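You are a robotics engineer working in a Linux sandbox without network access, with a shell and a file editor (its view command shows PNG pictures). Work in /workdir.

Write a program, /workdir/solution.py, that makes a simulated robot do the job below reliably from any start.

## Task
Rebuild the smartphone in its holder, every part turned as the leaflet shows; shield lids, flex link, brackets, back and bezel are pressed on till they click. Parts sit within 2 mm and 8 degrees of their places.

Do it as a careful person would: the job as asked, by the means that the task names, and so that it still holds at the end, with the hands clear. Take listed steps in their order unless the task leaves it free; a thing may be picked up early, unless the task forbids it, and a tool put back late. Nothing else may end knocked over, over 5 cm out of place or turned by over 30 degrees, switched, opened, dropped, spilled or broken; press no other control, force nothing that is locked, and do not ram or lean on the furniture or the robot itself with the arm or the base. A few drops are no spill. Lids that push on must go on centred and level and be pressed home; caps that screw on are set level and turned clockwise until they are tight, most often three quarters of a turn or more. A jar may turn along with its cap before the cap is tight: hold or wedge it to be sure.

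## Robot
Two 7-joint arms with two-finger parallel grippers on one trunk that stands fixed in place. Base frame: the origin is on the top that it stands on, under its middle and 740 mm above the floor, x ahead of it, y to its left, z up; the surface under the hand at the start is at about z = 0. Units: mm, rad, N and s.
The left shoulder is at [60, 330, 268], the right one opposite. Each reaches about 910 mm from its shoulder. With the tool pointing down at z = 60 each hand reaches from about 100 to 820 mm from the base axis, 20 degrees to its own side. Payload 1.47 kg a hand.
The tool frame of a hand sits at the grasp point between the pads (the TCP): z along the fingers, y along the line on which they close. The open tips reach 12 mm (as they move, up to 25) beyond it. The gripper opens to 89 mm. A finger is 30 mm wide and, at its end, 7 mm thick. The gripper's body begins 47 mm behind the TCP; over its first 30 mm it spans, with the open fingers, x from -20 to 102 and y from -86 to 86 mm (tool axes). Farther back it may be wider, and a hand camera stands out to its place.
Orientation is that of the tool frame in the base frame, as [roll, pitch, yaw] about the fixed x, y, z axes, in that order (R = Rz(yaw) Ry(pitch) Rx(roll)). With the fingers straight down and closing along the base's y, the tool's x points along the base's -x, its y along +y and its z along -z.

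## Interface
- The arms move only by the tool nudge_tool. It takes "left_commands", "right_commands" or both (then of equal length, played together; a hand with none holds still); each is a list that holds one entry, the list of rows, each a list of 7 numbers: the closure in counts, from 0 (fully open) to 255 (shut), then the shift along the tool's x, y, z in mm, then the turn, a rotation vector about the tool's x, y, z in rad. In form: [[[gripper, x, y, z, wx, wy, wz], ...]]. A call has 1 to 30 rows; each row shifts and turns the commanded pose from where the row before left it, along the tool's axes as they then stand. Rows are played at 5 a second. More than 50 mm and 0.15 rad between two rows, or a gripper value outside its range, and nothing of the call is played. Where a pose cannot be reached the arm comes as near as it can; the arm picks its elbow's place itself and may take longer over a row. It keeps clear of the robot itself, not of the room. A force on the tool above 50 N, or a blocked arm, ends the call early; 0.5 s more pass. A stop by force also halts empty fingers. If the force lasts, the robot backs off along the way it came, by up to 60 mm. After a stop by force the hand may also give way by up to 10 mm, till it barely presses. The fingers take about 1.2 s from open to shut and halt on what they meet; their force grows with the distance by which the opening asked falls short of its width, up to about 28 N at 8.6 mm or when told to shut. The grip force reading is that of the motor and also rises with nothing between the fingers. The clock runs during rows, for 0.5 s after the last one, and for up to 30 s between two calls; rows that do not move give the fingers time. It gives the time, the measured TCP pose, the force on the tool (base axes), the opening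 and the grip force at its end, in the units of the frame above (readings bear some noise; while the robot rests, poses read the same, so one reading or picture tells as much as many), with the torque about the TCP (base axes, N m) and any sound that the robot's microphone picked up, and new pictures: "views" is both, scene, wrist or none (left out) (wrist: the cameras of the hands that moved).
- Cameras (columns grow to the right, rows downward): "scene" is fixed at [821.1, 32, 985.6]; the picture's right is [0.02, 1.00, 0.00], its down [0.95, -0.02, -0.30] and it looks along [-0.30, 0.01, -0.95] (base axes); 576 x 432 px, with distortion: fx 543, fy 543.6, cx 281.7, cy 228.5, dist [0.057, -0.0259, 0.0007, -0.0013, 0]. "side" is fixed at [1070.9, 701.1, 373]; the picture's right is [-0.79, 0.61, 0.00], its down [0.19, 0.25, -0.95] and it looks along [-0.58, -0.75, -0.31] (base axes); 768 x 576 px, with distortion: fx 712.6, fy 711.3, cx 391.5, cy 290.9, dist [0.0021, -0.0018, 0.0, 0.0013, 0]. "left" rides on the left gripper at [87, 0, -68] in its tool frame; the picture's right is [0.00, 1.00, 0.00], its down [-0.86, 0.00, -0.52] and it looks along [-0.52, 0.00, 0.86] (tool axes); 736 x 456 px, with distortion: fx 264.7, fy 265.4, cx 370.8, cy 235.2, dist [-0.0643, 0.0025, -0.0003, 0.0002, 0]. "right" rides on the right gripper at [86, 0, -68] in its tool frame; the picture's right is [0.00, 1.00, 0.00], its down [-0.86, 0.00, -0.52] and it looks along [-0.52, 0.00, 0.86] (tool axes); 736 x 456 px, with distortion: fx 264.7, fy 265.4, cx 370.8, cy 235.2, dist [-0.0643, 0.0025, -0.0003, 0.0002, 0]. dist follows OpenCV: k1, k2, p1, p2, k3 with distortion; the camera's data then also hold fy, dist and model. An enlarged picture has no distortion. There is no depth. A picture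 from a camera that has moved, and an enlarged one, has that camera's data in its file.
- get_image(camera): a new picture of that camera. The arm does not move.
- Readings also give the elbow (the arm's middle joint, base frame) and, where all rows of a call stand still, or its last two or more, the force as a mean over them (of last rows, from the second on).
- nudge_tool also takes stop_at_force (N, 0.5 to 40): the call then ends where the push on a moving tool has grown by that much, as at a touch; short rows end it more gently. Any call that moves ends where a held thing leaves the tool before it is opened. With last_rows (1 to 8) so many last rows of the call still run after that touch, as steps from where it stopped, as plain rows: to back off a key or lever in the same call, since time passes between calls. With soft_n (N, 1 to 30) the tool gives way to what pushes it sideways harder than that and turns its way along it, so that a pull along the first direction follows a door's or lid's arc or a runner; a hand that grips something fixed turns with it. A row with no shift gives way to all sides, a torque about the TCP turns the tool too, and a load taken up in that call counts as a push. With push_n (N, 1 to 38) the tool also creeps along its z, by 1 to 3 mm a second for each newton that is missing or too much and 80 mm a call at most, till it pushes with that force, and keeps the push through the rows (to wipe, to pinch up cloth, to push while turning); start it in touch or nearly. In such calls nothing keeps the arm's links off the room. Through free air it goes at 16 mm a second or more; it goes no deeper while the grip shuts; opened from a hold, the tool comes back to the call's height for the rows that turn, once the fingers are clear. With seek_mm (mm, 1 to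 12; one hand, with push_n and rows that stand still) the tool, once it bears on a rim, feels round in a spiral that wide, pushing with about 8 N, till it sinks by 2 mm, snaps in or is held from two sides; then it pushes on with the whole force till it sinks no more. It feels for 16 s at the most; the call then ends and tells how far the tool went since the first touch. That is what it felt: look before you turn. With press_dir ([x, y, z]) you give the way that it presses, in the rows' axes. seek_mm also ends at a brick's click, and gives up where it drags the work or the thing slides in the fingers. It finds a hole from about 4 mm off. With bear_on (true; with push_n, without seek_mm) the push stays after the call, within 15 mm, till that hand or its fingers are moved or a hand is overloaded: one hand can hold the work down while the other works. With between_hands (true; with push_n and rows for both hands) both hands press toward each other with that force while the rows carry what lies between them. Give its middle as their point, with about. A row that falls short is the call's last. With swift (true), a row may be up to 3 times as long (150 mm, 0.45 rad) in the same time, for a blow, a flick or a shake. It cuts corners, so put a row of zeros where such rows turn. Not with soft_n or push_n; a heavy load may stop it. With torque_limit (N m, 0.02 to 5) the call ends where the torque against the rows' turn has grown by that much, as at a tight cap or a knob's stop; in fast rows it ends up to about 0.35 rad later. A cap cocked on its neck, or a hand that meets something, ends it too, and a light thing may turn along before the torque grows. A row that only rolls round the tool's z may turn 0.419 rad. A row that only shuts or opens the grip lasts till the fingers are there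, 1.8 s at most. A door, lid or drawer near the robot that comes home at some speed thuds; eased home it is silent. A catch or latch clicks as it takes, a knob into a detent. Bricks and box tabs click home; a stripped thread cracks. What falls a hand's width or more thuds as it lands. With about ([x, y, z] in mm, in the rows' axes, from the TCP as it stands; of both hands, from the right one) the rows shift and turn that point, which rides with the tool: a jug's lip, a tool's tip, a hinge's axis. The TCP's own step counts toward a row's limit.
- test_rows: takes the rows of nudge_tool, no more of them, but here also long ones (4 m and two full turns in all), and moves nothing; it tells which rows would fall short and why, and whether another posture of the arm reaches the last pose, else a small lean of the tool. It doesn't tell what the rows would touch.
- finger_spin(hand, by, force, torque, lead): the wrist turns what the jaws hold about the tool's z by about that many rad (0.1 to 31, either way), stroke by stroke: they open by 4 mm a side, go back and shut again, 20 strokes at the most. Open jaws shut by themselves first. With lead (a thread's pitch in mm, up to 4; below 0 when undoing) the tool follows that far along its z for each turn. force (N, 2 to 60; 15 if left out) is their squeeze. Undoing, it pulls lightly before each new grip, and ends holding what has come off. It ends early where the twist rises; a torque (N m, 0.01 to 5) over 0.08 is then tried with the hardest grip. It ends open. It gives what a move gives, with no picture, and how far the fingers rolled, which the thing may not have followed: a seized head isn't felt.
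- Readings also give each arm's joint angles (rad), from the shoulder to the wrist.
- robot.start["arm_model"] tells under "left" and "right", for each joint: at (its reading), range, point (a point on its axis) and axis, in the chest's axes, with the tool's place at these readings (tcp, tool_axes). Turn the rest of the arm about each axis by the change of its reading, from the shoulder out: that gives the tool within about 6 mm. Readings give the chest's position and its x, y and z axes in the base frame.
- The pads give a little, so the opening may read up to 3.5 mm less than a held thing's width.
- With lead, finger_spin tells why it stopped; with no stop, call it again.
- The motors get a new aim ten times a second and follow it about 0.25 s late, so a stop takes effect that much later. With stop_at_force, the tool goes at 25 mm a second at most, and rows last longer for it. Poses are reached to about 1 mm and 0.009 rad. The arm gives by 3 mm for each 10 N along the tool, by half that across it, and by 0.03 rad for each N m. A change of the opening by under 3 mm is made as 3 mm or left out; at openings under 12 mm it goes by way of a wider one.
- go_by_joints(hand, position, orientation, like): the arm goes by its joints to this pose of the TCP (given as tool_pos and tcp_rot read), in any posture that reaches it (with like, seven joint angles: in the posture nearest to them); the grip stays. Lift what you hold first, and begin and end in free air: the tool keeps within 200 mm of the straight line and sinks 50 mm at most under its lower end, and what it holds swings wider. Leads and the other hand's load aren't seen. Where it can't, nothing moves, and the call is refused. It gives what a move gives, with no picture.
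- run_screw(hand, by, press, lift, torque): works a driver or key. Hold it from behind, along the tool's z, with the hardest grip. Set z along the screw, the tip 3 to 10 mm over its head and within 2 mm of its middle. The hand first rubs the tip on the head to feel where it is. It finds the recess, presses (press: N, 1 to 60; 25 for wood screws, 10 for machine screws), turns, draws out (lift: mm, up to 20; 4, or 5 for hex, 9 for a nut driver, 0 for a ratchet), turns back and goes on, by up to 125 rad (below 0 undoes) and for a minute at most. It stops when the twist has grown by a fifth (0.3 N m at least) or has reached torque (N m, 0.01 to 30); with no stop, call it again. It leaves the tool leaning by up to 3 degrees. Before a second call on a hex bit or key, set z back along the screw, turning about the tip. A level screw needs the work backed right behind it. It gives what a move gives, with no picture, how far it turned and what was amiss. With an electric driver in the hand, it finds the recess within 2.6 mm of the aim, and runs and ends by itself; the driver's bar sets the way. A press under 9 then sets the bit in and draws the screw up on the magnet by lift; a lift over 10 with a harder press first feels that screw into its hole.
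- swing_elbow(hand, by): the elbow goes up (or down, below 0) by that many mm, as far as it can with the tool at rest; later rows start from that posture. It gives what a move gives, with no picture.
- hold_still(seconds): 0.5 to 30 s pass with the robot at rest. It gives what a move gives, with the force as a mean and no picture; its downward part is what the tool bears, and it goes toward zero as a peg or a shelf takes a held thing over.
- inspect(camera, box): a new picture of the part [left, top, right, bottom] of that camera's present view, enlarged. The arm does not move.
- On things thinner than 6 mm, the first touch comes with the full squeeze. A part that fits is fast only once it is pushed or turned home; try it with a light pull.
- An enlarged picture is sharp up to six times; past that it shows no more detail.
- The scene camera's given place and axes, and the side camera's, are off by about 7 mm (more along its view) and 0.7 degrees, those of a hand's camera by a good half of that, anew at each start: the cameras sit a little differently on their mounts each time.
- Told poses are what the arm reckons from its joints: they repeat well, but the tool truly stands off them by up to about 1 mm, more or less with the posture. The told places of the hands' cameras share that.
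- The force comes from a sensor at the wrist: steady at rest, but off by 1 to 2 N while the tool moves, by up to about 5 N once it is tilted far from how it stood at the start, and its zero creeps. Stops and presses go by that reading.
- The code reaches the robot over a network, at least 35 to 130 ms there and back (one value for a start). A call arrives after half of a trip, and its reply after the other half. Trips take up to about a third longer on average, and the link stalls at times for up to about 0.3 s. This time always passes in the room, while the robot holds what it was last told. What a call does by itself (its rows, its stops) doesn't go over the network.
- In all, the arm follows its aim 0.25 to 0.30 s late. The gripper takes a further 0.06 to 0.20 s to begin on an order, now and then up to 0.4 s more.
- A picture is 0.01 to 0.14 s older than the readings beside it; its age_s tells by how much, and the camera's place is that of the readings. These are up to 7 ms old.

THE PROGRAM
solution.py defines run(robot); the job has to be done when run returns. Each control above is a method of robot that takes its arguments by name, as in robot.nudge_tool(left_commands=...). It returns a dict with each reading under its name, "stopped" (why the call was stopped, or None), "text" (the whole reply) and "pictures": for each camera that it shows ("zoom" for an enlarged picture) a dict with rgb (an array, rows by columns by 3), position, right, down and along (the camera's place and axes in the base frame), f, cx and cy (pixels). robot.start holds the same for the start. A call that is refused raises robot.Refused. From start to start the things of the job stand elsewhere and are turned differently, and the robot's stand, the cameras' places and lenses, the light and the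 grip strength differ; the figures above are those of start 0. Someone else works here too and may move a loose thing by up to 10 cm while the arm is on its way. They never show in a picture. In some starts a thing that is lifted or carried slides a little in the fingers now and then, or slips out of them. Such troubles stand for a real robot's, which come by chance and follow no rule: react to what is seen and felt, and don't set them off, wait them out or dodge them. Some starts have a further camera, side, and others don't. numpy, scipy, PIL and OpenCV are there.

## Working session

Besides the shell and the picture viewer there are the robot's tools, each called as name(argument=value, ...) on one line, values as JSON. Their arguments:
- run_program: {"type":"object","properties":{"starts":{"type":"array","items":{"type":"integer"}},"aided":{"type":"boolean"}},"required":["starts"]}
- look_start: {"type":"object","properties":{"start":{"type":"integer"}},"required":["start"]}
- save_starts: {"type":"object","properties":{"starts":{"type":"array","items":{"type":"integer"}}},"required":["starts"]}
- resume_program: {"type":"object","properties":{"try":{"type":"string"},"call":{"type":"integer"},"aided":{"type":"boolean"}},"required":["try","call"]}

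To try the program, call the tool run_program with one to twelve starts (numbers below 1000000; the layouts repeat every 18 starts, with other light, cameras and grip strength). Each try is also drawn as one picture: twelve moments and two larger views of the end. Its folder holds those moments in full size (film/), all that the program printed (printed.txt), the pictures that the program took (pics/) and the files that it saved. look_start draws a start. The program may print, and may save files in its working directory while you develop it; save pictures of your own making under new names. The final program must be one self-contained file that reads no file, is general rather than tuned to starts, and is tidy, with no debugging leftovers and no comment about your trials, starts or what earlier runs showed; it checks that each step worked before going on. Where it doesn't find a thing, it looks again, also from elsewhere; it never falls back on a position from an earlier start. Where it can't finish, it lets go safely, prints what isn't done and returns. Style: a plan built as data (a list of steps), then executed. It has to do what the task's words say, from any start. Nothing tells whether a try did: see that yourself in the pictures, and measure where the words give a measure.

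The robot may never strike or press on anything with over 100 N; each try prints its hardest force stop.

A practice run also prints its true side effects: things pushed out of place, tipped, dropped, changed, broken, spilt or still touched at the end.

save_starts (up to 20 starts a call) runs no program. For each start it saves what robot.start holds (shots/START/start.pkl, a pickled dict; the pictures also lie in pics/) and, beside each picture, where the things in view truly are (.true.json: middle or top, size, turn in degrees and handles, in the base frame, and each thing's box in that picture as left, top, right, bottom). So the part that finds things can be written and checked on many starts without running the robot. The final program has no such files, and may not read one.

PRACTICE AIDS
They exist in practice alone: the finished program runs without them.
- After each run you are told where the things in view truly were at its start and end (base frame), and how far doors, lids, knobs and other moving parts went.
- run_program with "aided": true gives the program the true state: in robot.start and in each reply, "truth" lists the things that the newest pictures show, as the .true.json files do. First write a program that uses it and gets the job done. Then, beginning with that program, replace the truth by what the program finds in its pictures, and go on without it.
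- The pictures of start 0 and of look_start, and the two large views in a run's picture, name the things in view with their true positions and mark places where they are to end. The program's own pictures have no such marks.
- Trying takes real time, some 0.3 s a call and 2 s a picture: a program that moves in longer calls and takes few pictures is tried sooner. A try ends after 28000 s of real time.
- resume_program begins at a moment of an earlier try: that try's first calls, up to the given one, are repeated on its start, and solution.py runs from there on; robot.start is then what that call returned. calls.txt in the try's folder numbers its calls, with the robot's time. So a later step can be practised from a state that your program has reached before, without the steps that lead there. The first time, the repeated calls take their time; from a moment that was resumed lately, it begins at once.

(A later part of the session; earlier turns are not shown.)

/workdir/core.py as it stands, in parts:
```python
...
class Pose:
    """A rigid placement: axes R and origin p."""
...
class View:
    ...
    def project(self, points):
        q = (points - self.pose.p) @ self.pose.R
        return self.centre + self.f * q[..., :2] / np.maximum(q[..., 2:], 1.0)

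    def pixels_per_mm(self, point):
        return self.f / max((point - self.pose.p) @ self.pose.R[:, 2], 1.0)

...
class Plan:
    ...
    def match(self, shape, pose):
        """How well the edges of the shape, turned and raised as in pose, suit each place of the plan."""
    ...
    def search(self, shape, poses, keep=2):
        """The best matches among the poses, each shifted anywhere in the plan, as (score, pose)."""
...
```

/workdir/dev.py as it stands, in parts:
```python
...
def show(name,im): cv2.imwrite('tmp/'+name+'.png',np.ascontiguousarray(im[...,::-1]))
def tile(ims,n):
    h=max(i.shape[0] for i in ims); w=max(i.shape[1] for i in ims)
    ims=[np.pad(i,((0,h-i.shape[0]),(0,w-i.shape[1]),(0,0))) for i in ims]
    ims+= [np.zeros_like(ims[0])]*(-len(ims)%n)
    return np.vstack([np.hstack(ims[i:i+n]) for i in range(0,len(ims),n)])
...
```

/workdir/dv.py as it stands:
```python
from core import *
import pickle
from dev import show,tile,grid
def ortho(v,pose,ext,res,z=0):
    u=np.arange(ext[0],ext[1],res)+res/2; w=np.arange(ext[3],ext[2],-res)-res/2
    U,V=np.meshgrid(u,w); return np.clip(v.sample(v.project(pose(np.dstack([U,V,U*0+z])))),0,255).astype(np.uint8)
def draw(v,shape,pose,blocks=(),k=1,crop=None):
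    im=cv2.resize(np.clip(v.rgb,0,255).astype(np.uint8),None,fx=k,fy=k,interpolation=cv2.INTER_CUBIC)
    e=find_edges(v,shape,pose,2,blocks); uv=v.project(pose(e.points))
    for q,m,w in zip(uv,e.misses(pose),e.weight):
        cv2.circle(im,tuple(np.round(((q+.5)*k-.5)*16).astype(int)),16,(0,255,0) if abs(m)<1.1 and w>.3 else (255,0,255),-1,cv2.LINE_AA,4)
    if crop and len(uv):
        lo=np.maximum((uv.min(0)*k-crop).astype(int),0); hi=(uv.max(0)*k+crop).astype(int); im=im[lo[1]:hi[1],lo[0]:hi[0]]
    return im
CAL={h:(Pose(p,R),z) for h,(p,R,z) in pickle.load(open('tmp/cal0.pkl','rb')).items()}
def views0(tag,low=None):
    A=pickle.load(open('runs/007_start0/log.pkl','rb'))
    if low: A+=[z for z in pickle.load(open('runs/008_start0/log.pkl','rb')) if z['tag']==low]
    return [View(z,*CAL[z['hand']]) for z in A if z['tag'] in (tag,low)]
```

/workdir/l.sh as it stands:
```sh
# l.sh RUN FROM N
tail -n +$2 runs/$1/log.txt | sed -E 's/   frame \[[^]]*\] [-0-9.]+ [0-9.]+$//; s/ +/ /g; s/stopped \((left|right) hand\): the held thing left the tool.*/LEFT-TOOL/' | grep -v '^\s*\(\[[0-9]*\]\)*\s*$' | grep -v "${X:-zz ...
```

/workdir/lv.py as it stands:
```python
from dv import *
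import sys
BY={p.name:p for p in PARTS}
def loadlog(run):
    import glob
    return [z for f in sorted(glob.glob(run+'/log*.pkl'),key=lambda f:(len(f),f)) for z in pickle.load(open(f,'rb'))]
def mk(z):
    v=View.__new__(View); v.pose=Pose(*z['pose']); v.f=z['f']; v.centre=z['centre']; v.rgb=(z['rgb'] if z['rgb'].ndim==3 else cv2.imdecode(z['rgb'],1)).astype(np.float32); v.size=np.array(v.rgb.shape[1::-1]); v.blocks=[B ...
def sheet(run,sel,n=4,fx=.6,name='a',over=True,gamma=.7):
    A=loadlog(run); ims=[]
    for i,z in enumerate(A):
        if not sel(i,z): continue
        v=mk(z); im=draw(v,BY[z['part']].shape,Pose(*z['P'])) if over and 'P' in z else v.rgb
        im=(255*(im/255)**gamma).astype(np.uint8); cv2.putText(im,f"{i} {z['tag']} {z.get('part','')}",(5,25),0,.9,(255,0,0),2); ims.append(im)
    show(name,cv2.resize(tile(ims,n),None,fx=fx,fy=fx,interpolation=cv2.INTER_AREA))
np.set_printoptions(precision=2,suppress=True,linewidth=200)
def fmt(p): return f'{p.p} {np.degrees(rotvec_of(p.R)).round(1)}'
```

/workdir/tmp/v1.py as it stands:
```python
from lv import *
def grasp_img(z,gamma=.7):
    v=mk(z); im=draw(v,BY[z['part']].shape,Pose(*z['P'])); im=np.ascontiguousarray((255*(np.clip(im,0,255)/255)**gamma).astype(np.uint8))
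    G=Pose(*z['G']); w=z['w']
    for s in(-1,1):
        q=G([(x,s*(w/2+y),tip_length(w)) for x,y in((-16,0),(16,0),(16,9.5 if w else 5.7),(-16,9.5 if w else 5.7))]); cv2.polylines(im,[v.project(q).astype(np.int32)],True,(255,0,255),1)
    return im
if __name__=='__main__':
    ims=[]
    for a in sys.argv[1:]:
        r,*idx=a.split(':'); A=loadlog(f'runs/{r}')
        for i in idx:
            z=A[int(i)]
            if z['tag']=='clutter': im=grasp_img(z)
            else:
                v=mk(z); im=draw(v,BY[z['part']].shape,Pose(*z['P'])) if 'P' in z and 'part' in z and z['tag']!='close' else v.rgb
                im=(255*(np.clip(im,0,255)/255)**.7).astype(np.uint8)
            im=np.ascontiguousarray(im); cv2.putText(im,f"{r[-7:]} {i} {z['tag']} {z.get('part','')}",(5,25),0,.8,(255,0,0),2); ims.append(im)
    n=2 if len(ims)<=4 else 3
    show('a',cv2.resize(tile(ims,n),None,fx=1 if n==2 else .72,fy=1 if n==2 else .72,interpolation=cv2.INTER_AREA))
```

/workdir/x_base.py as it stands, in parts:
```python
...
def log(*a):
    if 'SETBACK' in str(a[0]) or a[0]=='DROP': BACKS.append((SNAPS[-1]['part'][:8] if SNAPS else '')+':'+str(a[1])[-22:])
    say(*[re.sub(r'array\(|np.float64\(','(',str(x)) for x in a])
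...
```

```bash
cd /workdir && ls runs/040_start15 | head; grep -n "" runs/040_start15/calls.txt | awk -F'[ :]+' '{print}' | grep -n " 43[2-7]\.\|=43[2-7]\." | cut -c1-260 | head -14; W=220 sh l.sh 040_start15 116 12; grep -l "passed its limit" runs/03[3-9]*/log.txt runs/040*/log.txt
```

```text
calls.txt
film
film.png
log.txt
log0.pkl
pics
printed.txt
snaps.pkl
solution.py
268:268:268 432.4 s nudge_tool
269:269:269 433.7 s nudge_tool
270:270:270 433.8 s inspect
271:271:271 435.2 s nudge_tool
272:272:272 436.4 s nudge_tool
273:273:273 437.7 s nudge_tool
== wide camera 377.0
[54] truth [602.0, 117.0, 7.0] tilt 0 yaw 107.0
[55] close wide camera [602.18 116.93 7.69] [('wide came', ([601.98, 116.68, 7.46]), 0, (0.86), (0.0))]
 choose left costs [0.02, -1.0] 2.93 w 12 tool [10.5 -0. 26.58] [180. -0. 0.] seat True lift 2.6 -inf tips False
[56][57] refit [-0.09 -0.03 0. ] 0.99
 touch True 0.63 [-0.5 0. 2.4]
 depth error -0.47
[58] refit [ 0.48 0.17 -0. ] 0.93
 shut 12.0 16.4 [ 0.2 -0.2 -0.1]
 held [-0.19 -0.05 -0. ] [-0.01 0.5 0.16] 0.91 12.0
[59] held [-0.05 0. 0. ] [ 0.45 0.07 -0.03] 1.0 12.0
[61] steer 0.93 [ 0. -0. -4.] [-3. 0. 0.] 
runs/037_start52/log.txt
runs/039_start15/log.txt
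runs/039_start4/log.txt
runs/040_start0/log.txt
runs/040_start11/log.txt
runs/040_start15/log.txt
```

```bash
cd /workdir && for r in 037_start52 039_start15 039_start4; do echo "-- $r"; grep -n -B3 "passed its limit" runs/$r/log.txt | cut -c1-150 | head -12; n=$(grep -n "passed its limit" runs/$r/log.txt | head -1 | cut -d: -f1); head -$n runs/$r/log.txt | grep "choose\|==" | tail -2 | cut -c1-170; done; PYTHONPATH=$PYTHONPATH:. python tmp/v1.py 040_start15:60:61:62; ls runs/040_start15/pics | sed -n 60,66p
```

```text
-- 037_start52
550-     steer 0.61 0.1 [-0.  0. -1.] [-2. -3.  0.]
551-     steer 0.25 0.05 [-0. -1. -0.] [4. 1. 0.]
552-      TEXT 2278.9 stops so far: 1, the hardest at 60 N
553:      TEXT 2278.9 stopped in row 3 (left hand): the force on the tool passed its limit at 60 N (the readings are from after the stop); the command
== vibration unit 2236.3
 choose left cost 1.13 1.13 w 10 tool [ 0.   10.5  26.32] [ 127.3 -127.3   -0. ] seat True lift 0.7 -inf pitch 0.0
-- 039_start15
1870-[2805]  close silver bracket [282.67 -32.26   8.43] [('silver br', ([282.25, -47.26,   9.68]), 80, (0.34), 0.0)]
1871-[2806]   jump cost 16.9 [([ 1.85, -0.61, -1.17,  2.54, -0.34,  1.09, -2.32]), ([ 0.32, -0.79,  0.6 ,  2.81,  0.36,  1.09, -2.67]), ([ 0.32, -0.43
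1872-      TEXT 12816.7 stops so far: 1, the hardest at 60 N
1873:      TEXT 12816.7 stopped (right hand): the force on the tool passed its limit at 60 N (the readings are from after the stop); the commanded pos
1874:SETBACK the right arm was stopped: stopped (right hand): the force on the tool passed its limit at 60 N (the readings are from after the stop); t
--
1898-[2866][2867][2868]  close silver bracket [ 565.12 -153.2    15.88] [('silver br', ([ 575.62, -151.31,   11.49]), 0, (0.27), (0.0))]
1899-[2869]survey 330 62 [('back', ([455., 420.]), 0.89), ('bezel', ([596., 430.]), 0.85)]
1900-[2875]   jump cost 20.9 [([ 2.02, -0.89, -1.2 ,  2.74, -0.96,  1.08, -1.68])] [ 251.39 -102.35   98.58]
1901:      TEXT 13190.6 stopped (right hand): the force on the tool passed its limit at 50 N (the readings are from after the stop); the commanded pos
1902:SETBACK the right arm was stopped: stopped (right hand): the force on the tool passed its limit at 50 N (the readings are from after the stop); t
 choose left costs [9.96, 13.51] 0.14 w 59.4 tool [-0.87  0.2  21.43] [-126.2  126.2   -3.6] seat False lift 0.0 0.0 tips False
== silver bracket 10719.0
-- 039_start4
86-   frame [-0.05  0.19 -0.03] 0.04 0.99
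87-     seen [ 0.24 -0.05  2.5 ] 0.27
88-      TEXT 285.9 stops so far: 1, the hardest at 50 N
89:      TEXT 285.9 stopped in row 1 (right hand): the force on the tool passed its limit at 50 N (the readings are from after the stop); the commande
--
907-   frame [0.29 0.12 0.04] -0.01 0.87
908-  on frame [-40.32 -20.9    5.27] [163.4 -74.5   2.5] 0.99
909- choose left costs [25.67, 23.12] SHOVE [503.21  90.77  55.25] [  63.1 -168.6   -0. ] [513.72  78.7   55.25]
910:[1025]      TEXT 5923.2 stopped in row 3 (left hand): the force on the tool passed its limit at 50 N (the readings are from after the stop); the c
911:  shoved [-0.01 -0.87  0.07] -0.6 stopped in row 3 (left hand): the force on the tool passed its limit at 50 N (the readings are from after the st
--
920-   frame [ 0.14 -0.06  0.04] -0.03 0.88
== front camera 254.7
 choose right costs [0.0, -1.0] 3.01 w 10 tool [-10.5    0.    27.32] [180.  -0.   0.] seat True lift 1.8 -inf tips False
082_zoom.png
083_zoom.json
083_zoom.png
084_zoom.json
084_zoom.png
086_zoom.json
086_zoom.png
```

View /workdir/tmp/a.png

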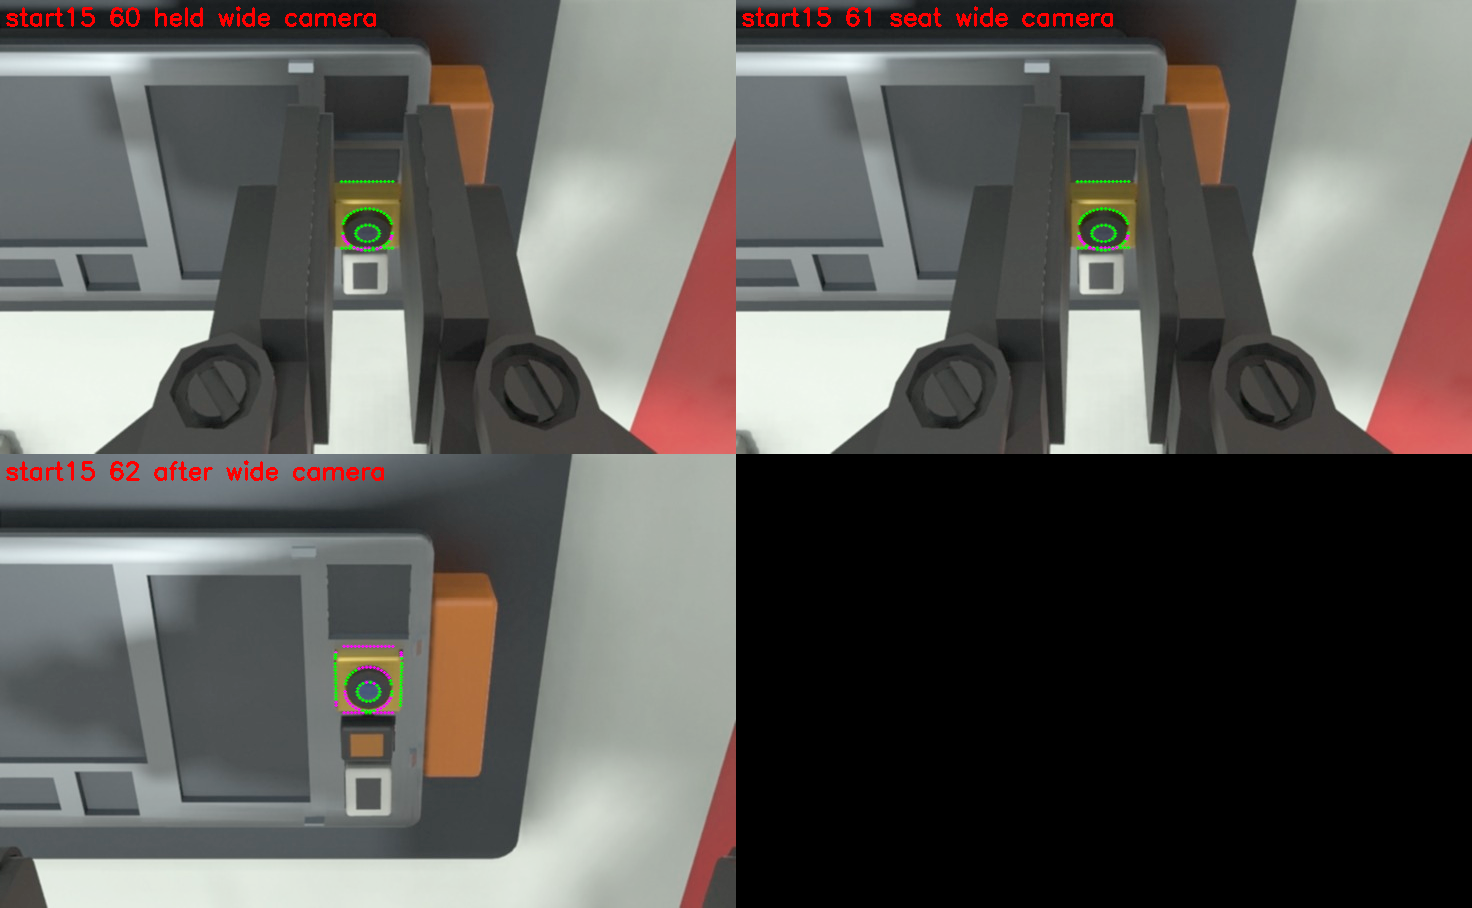

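```bash
cd /workdir && cat > tmp/t_c.py <<'E'
from lv import *
ims=[]
for a in sys.argv[1:]:
    r,*idx=a.split(':'); A=loadlog('runs/'+r)
    for i in idx:
        z=A[int(i)]; v=mk(z); part=BY[z['part']]; c=v.project(Pose(*z['P'])(part.shape.middle)); k=v.pixels_per_mm(Pose(*z['P']).p)*(part.shape.radius+6)
        im=cv2.getRectSubPix(v.rgb,(int(2*k),int(1.5*k)),tuple(map(float,c))); im=cv2.resize(im,(400,300),interpolation=cv2.INTER_CUBIC)
        im=np.ascontiguousarray((255*(np.clip(im,0,255)/255)**.5).astype(np.uint8)); cv2.putText(im,f"{r[-7:]} {i}",(5,20),0,.6,(255,0,0),2); ims.append(im)
show('a',tile(ims,4))
E
PYTHONPATH=$PYTHONPATH:. python tmp/t_c.py 040_start15:287:288:290:292 040_start2:304:306:307:308 040_start0:360:361:363:364
```

```text
(no output)
```

View /workdir/tmp/a.png

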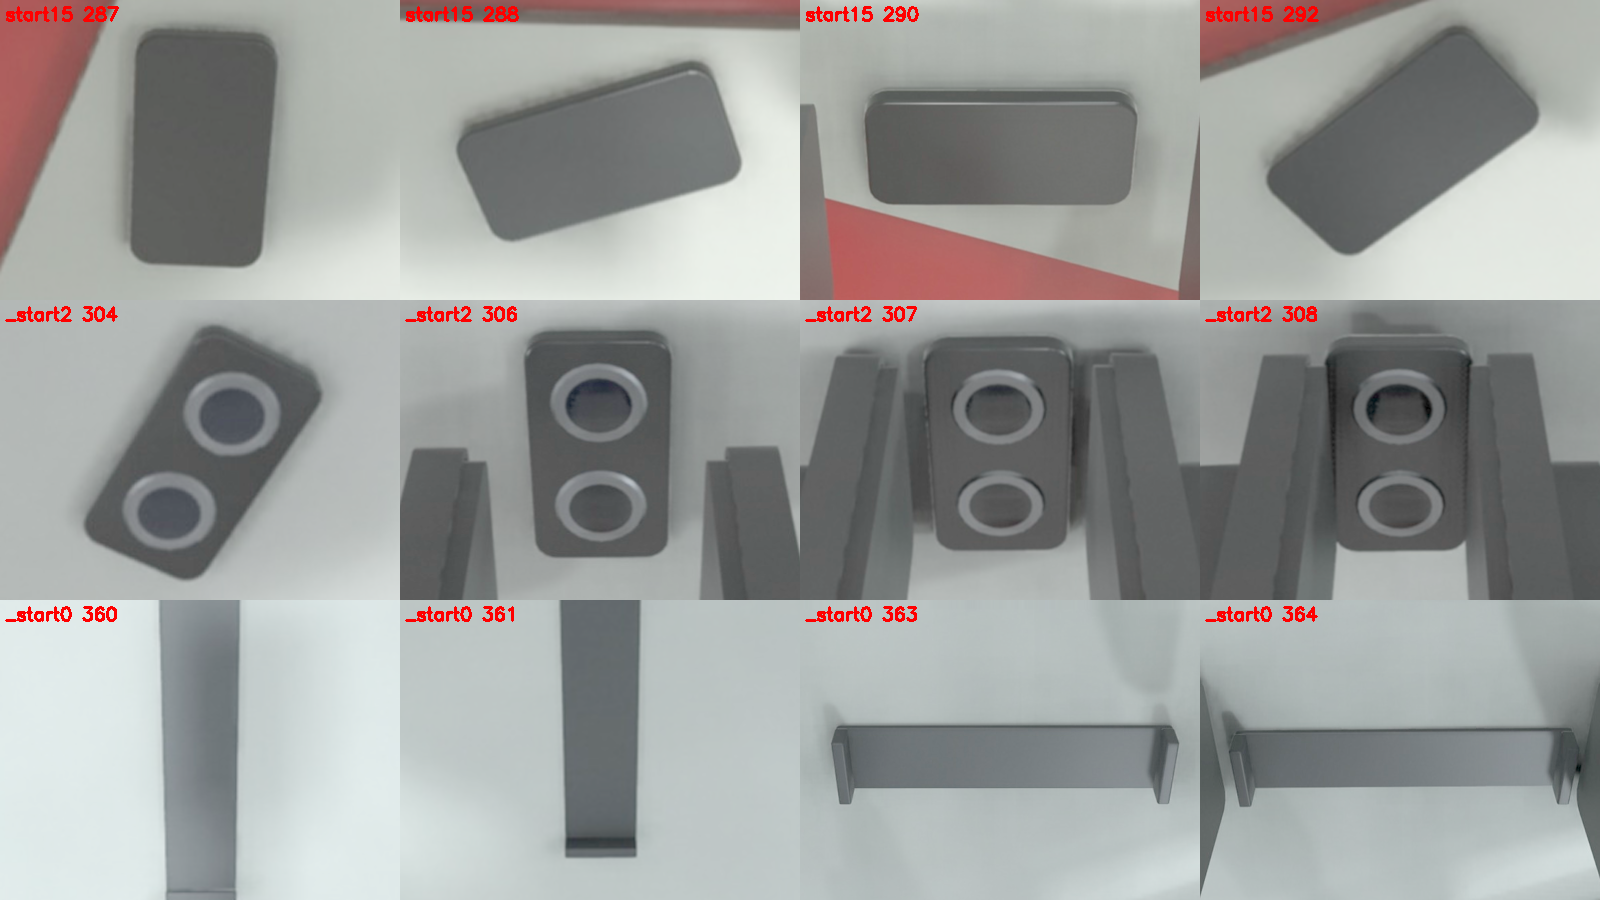

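```bash
cd /workdir && export W=170 X='steer \|resight\|held \[\|refit'; sh l.sh 040_start12 117 26; echo; sh l.sh 040_start9 209 18; echo; sh l.sh 040_start8 366 200 | grep -v "close head.*(0\.[0-4]\|^.*comb" | head -24; sh l.sh 040_start8 640 45 | grep -v "seat [efwmvabr]" | tail -14
```

```text
== wide camera 377.6
[60] truth [580.0, -142.0, 7.0] tilt 0 yaw -31.0
[61] close wide camera [ 579.71 -141.88 7.64] [('wide came', ([ 579.85, -141.65, 6.7 ]), 0, (0.93), (0.0))]
 choose right costs [0.34, -0.98] 2.93 w 12 tool [10.5 0. 26.58] [ 0. 180. 0.] seat True lift 2.6 -inf tips False
 touch True 0.74 [-0.8 -0.4 2.6]
 depth error -0.47
 shut 12.2 16.1 [-0.1 0. 0.3]
 steered [-0.06 -0.04 4.51] [ 0.2 -1.2 0.2]
 down [-0.09 0.17 2.31] 0.18 2.4
 seen [-0.14 0.11 2.24] 0.15
[69] seat wide camera [-0.1 -1.47 0.85] [-11.8 0.2 1.5] 1.76 0.86
 touch 1.41 [-0.4 -0.5 2.5]
 press 1.33 [ 0.3 -0.2 3.6] False 
[71] seat wide camera [-0.28 -1.05 0.88] [-11.1 0.4 1. ] 1.35 0.9
SETBACK it did not go home
== wide camera 445.0
[72] truth [441.0, 80.0, 32.0] tilt 12 yaw -95.0
[73][74] close wide camera [440.52 81.37 31.29] [('wide came', ([441.36, 80.63, 32.91]), 11, (0.84), (0.0))]
 on frame [-0.23 -1.07 0.84] [ -0.1 -17.8 -178.2] 0.99
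 choose left costs [1.83] 0.93 w 12.0 tool [ 9.1 4.77 26.07] [168.5 0. -0.4] seat False lift 0.0 0.0 tips False
 depth error -0.45
 shut 9.9 1.3 [-2.3 1.1 5.6]
SETBACK the fingers lost it
== wide camera 478.5
[77] truth [441.0, 80.0, 31.0] tilt 0 yaw -96.0
[78][79] close wide camera [441.36 80.63 32.91] [('wide came', ([441.17, 80.87, 32.69]), 1, (0.89), (0.05))]

== headphone jack 614.9
[105] truth [618.0, -27.0, 7.0] tilt 0 yaw -122.0
[106] close headphone jack [618.81 -27.59 9.36] [('headphone', ([618.5 , -26.33, 6.6 ]), 0, (0.98), (0.0))]
 choose right costs [0.2, -0.8] 2.13 w 16 tool [ 3. -0. 27.15] [180. -0. 0.] seat True lift 2.1 -inf tips False
 touch True 1.64 [-1.4 0.6 3.5]
 depth error 0.37
 shut 16.1 16.9 [-0.7 1.1 0.7]
 steered [-0.01 -0.18 3.76] [ 0.5 1.4 -0.1]
 down [ 0.04 -0.3 2.57] 0.31 2.9
 seen [-0.08 -0.12 2.58] 0.12
[114] seat headphone jack [ 1.58 -0.08 1.02] [ 0.4 -17.2 1.7] 2.03 0.93
SETBACK it did not go home
== headphone jack 666.5
[115] truth [546.0, -46.0, 32.0] tilt 19 yaw -89.0
[116][117] close headphone jack [545.96 -46.72 32.26] [('headphone', ([546.39, -45.96, 33.4 ]), 18, (0.83), (0.0))]
 on frame [ 1.63 -0.12 1.08] [ 27.4 -0. -176. ] 0.99
 choose right costs [0.17] 0.17 w 16.0 tool [-13.07 0.14 24.06] [177.5 -0.1 27.7] seat False lift 0.0 0.0 tips False
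 above wanted 1.5

[284][285][286] close headphone jack [531.92 1.03 18.49] [('headphone', ([532.11, -0.19, 19.5 ]), 178, (0.6), 0.0)]
 hopeless [24.1, 36.47]
SETBACK the fingers cannot get at it
== headphone jack 1933.1
[287][288][289] close headphone jack [532.11 -0.19 19.5 ] [('headphone', ([532.22, -0.14, 18.98]), 175, (0.55), 0.0)]
 hopeless [25.05, 36.15]
SETBACK the fingers cannot get at it
== headphone jack 1958.7
[290][291][292] close headphone jack [532.22 -0.14 18.98] [('headphone', ([532.39, -0.32, 19.56]), 179, (0.84), 0.0)]
 hopeless [23.85, 36.32]
SETBACK the fingers cannot get at it
== headphone jack 1981.9
[293][294][295] close headphone jack [532.39 -0.32 19.56] [('headphone', ([532.43, -0.2 , 19.06]), 178, (0.88), 0.0)]
 hopeless [24.77, 37.12]
SETBACK the fingers cannot get at it
== headphone jack 2006.3
[296][297][298] close headphone jack [532.43 -0.2 19.06] [('headphone', ([532.1 , -0.17, 19.05]), 177, (0.61), 0.0)]
 hopeless [24.4, 36.89]
SETBACK the fingers cannot get at it
== headphone jack 2029.3
[299][300][301] close headphone jack [532.1 -0.17 19.05] [('headphone', ([532.31, -0.35, 19.59]), 178, (0.8), 0.0)]
 hopeless [23.89, 35.43]
SETBACK the fingers cannot get at it
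== headphone jack 2052.5
[412][413][414] close charging board [499.61 -31.11 33.5 ] [('charging ', ([500.02, -31.21, 33.65]), 14, (0.63), (0.1))]
 on frame [-1.79 -4.65 2.35] [-14.3 1.6 -28. ] 0.81
 choose right costs [10.87, 8.89] SHOVE [494.4 -5.35 58.48] [ 49.1 173.2 0. ] [485.99 -18.97 58.48]
[415] shoved [ -7.5 -11.95 1.9 ] 1.87 stopped in row 9 (right hand): the force on the tool changed by as much as was asked; the commanded pose now lies on the row's line,
== charging board 2780.9
[416] truth [497.0, -34.0, 33.0] tilt 0 yaw -109.0
[417] close charging board [493.7 -41.18 33.22] [('charging ', ([496.79, -33.45, 34.03]), 0, (0.63), (0.1))]
[418] close charging board [493.7 -41.18 33.22] [('charging ', ([496.67, -33.44, 33.65]), 0, (0.66), (0.1))]
 on frame [ 0.97 -6.98 2.3 ] [ 0.4 1. -14.7] 0.85
 choose right costs [10.03, 13.73, 10.29] 2.49 w 16.950000000000003 tool [ 1.1 -0.37 25.58] [ 0. 179. -0.4] seat False lift 0.0 0.0 tips False
 above wanted 2.15
SETBACK the fingers met something
== charging board 2820.4
[421][422][423] close charging board [496.67 -33.44 33.65] [('charging ', ([496.58, -33.64, 33.32]), 0, (0.73), (0.15000000000000002))]
```

```bash
cd /workdir && python - <<'E'
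import re,glob,collections,numpy as np
S=collections.defaultdict(list)
for r in sorted(glob.glob('runs/03[79]_*')+glob.glob('runs/040*')):
    part=None; cur=None
    for l in open(r+'/log.txt'):
        l=re.sub(r'^(\[\d+\])+','',l)
        m=re.match(r'== (.*) [\d.]+$',l)
        if m: part=m[1]; cur=None
        m=re.search(r'seat True lift (\S+) (\S+)',l)
        if m: cur=dict(lift=float(m[1]),floor=float(m[2]))
        m=re.search(r'     down \[([^\]]*)\] (\S+) (\S+)',l)
        if m and cur: cur.update(z=float(m[1].split()[2]),F=float(m[3]))
        m=re.search(r'  seat (.*?) \[[^\]]*\] \[[^\]]*\] (\S+) (\S+)',l)
        if m and cur and 'z' in cur and m[1]==part:
            S[part].append((cur['lift'],cur['floor'],cur['z'],cur['F'],float(m[2]),r[5:])); cur=None
for p,v in S.items():
    a=np.array([x[:5] for x in v]); print(p[:12],len(v),'lift',np.median(a[:,0]),'floor',np.median(a[:,1]),'z',np.percentile(a[:,2],[0,25,50,75,100]).round(1),'touch',(a[:,3]>1.5).sum(),'bad',[(x[2],x[3],x[4]) for x in v if x[4]>(1.0 if p not in('back','bezel') and 'lid' not in p and 'bra' not in p and 'flex' not in p else 1.7)])
E
```

```text
earpiece 35 lift 2.8 floor -inf z [1.8 2.4 3.1 3.3 3.7] touch 35 bad []
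front camera 34 lift 1.8 floor -inf z [1.1 1.7 2.1 2.4 3.1] touch 34 bad []
wide camera 33 lift 2.6 floor -inf z [1.8 2.2 2.4 2.6 3.2] touch 32 bad [(2.45, 1.8, 2.08), (2.31, 2.4, 1.76)]
main camera 32 lift 2.6 floor -inf z [1.8 2.2 2.5 2.8 3.5] touch 32 bad [(2.56, 2.7, 1.07), (2.66, 2.8, 1.16)]
charging boa 29 lift 1.8 floor -inf z [1.5 1.8 2.  2.3 2.9] touch 29 bad [(2.59, 2.6, 1.67), (2.6, 2.4, 1.42)]
headphone ja 30 lift 2.1 floor -inf z [1.2 2.3 2.5 2.6 3.1] touch 30 bad [(1.35, 2.1, 2.01), (2.57, 2.9, 2.03)]
ringer 30 lift 2.1 floor -inf z [1.  2.  2.5 2.7 3.2] touch 30 bad []
vibration un 29 lift 0.7 floor -inf z [0.2 1.  1.2 1.4 2.8] touch 28 bad []
antenna 28 lift 0.7 floor -inf z [-0.1  0.7  1.2  1.4  1.7] touch 28 bad []
fingerprint  27 lift 0.3 floor -inf z [-0.   0.4  0.6  1.1  1.7] touch 27 bad []
main board 27 lift 1.8 floor -inf z [1.7 2.3 2.6 2.9 3.6] touch 27 bad [(2.84, 2.5, 1.6)]
battery 27 lift 3.1 floor 4.3 z [2.8 4.1 4.3 4.7 5.4] touch 1 bad [(5.44, 0.0, 1.4)]
small shield 25 lift 2.2 floor -inf z [1.  1.2 1.4 1.5 3.6] touch 25 bad []
large shield 24 lift 2.2 floor -inf z [0.8 1.2 1.4 1.5 2. ] touch 24 bad []
flex link 22 lift 2.4 floor -4.0 z [1.8 2.3 2.7 2.9 3.8] touch 22 bad []
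black bracke 25 lift 0.2 floor -inf z [-0.4  1.4  1.6  2.1  3.1] touch 25 bad [(2.84, 1.7, 2.5), (3.01, 2.5, 1.85), (1.42, 2.7, 2.12), (2.54, 2.6, 1.74), (2.08, 1.8, 2.72), (3.13, 3.7, 2.46)]
silver brack 20 lift 0.2 floor -inf z [1.1 1.4 1.7 2.1 2.7] touch 20 bad []
back 17 lift 0.0 floor -inf z [1.1 1.2 1.3 1.7 3.6] touch 17 bad [(1.17, 3.0, 1.87), (1.5, 2.1, 1.71)]
bezel 16 lift 1.9 floor -inf z [1.2 1.4 1.6 1.8 2.1] touch 16 bad []
```

```bash
cd /workdir && cp -r src old/src_2130 && cp core.py old/core_2130.py && cat dv.py | head -30; cat ed.py; sed -n '/^class View/,$p' src/a_geom.py; sed -n '/^def headroom/,/^$/p' src/a_geom.py
```

```text
from core import *
import pickle
from dev import show,tile,grid
def ortho(v,pose,ext,res,z=0):
    u=np.arange(ext[0],ext[1],res)+res/2; w=np.arange(ext[3],ext[2],-res)-res/2
    U,V=np.meshgrid(u,w); return np.clip(v.sample(v.project(pose(np.dstack([U,V,U*0+z])))),0,255).astype(np.uint8)
def draw(v,shape,pose,blocks=(),k=1,crop=None):
    im=cv2.resize(np.clip(v.rgb,0,255).astype(np.uint8),None,fx=k,fy=k,interpolation=cv2.INTER_CUBIC)
    e=find_edges(v,shape,pose,2,blocks); uv=v.project(pose(e.points))
    for q,m,w in zip(uv,e.misses(pose),e.weight):
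        cv2.circle(im,tuple(np.round(((q+.5)*k-.5)*16).astype(int)),16,(0,255,0) if abs(m)<1.1 and w>.3 else (255,0,255),-1,cv2.LINE_AA,4)
    if crop and len(uv):
        lo=np.maximum((uv.min(0)*k-crop).astype(int),0); hi=(uv.max(0)*k+crop).astype(int); im=im[lo[1]:hi[1],lo[0]:hi[0]]
    return im
CAL={h:(Pose(p,R),z) for h,(p,R,z) in pickle.load(open('tmp/cal0.pkl','rb')).items()}
def views0(tag,low=None):
    A=pickle.load(open('runs/007_start0/log.pkl','rb'))
    if low: A+=[z for z in pickle.load(open('runs/008_start0/log.pkl','rb')) if z['tag']==low]
    return [View(z,*CAL[z['hand']]) for z in A if z['tag'] in (tag,low)]
def sub(f,a,b,n=1):
    f='/workdir/src/'+f; s=open(f).read(); assert s.count(a)>=1,(f,a); open(f,'w').write(s.replace(a,b) if n==0 else s.replace(a,b,n))
def cut(f,a,b,new):
    f='/workdir/src/'+f; s=open(f).read(); i=s.index(a); j=s.index(b,i) if b else len(s); open(f,'w').write(s[:i]+new+s[j:])
class View:
    """An undistorted picture from a hand's camera, with the boxes that stand before it."""

    def __init__(self, picture, tool, camera, zoom, blocks):
        self.tool, self.told_f, self.blocks = tool, picture["f"], blocks
        self.centre = np.array([picture["cx"], picture["cy"]]) - 0.5
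        self.rgb = cv2.GaussianBlur(np.asarray(picture["rgb"], np.float32), (0, 0), 0.7)
        self.size = np.array(self.rgb.shape[1::-1])
        self.correct(camera, zoom)

    @cached_property
    def field(self):
        return cv2.GaussianBlur(edge_field(np.sqrt(self.rgb + 10), 0.02), (0, 0), 2)

    def correct(self, camera, zoom):
        self.pose, self.f = self.tool @ camera, self.told_f * zoom

    def relative_to(self, pose):
        """The same view in the axes of a pose."""
        view = copy.copy(self)
        view.pose, view.blocks = pose.inv @ self.pose, [Block(pose.inv @ b.pose, b.half) for b in self.blocks]
        return view

    def project(self, points):
        q = (points - self.pose.p) @ self.pose.R
        return self.centre + self.f * q[..., :2] / np.maximum(q[..., 2:], 1.0)

    def pixels_per_mm(self, point):
        return self.f / max((point - self.pose.p) @ self.pose.R[:, 2], 1.0)

    def inside(self, pixels, border=4):
        return np.all((pixels > border) & (pixels < self.size - 1 - border), axis=-1)

    def sees(self, points, blocks=(), margin=0.4):
        seen = self.inside(self.project(points))
        for b in (*self.blocks, *blocks):
            seen &= ~b.crossed(points, self.pose.p, margin)
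        return seen

    def hidden(self, pixels):
        """Which pixels show the boxes that stand before the camera."""
        mask = np.zeros(self.size[::-1], np.uint8)
        for b in self.blocks:
            outline = cv2.convexHull(np.clip(self.project(b.corners()), -9999, 9999).astype(np.int32))
            cv2.fillConvexPoly(mask, outline, 1)
        cells = np.clip(pixels, 0, self.size - 1).astype(int)
        return cv2.dilate(mask, np.ones((9, 9)))[cells[..., 1], cells[..., 0]] > 0

    def sample(self, pixels):
        shape = pixels.shape[:-1]
        grid = pixels.reshape(shape[0], -1, 2).astype(np.float32)
        out = cv2.remap(self.rgb, grid, None, cv2.INTER_LINEAR, borderMode=cv2.BORDER_REPLICATE)
        return out.reshape(*shape, 3)
def headroom(points, blocks, margin):
    middle = points.mean(0)
    radius = np.linalg.norm(points - middle, axis=1).max() + 2 * margin
    return min((b.headroom(points, margin) for b in blocks
                if np.hypot(*(b.pose.p - middle)[:2]) < radius + np.linalg.norm(b.half)), default=np.inf)
```

```bash
cd /workdir && ls && wc src/*
```

```text
b.sh
build.sh
chk.py
core.py
dev.py
dv.py
e1.py
ed.py
ep.sh
fit_cal.py
fit_frame.py
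l.sh
lg.sh
lib0.py
lv.py
m_cal.py
m_leaf.py
m_parts.py
m_parts2.py
m_parts3.py
mkres.py
old
pics
runs
shots
solution.py
src
start0
sv.py
t1.py
t2.py
t_seat.py
tmp
x_all.py
x_base.py
x_cal.py
x_cap.py
x_cfg.py
x_drop.py
x_grip.py
x_ins.py
x_lean.py
x_lib.py
x_none.py
x_probe.py
x_rel.py
x_resume.py
x_sur.py
   170    669   5817 src/a_geom.py
   269   1768  12988 src/b_model.py
   166   1247   8662 src/c_parts.py
    64    429   3533 src/d_0kin.py
   269   1590  13051 src/d_arm.py
   211   1382  11157 src/e_sight.py
   176   1376  10258 src/f_grasp.py
   215   1273  10661 src/g_bench.py
   225   1682  13791 src/h_stock.py
   454   2797  24561 src/i_job.py
    70    272   2429 src/j_plan.py
  2289  14485 116908 total
```

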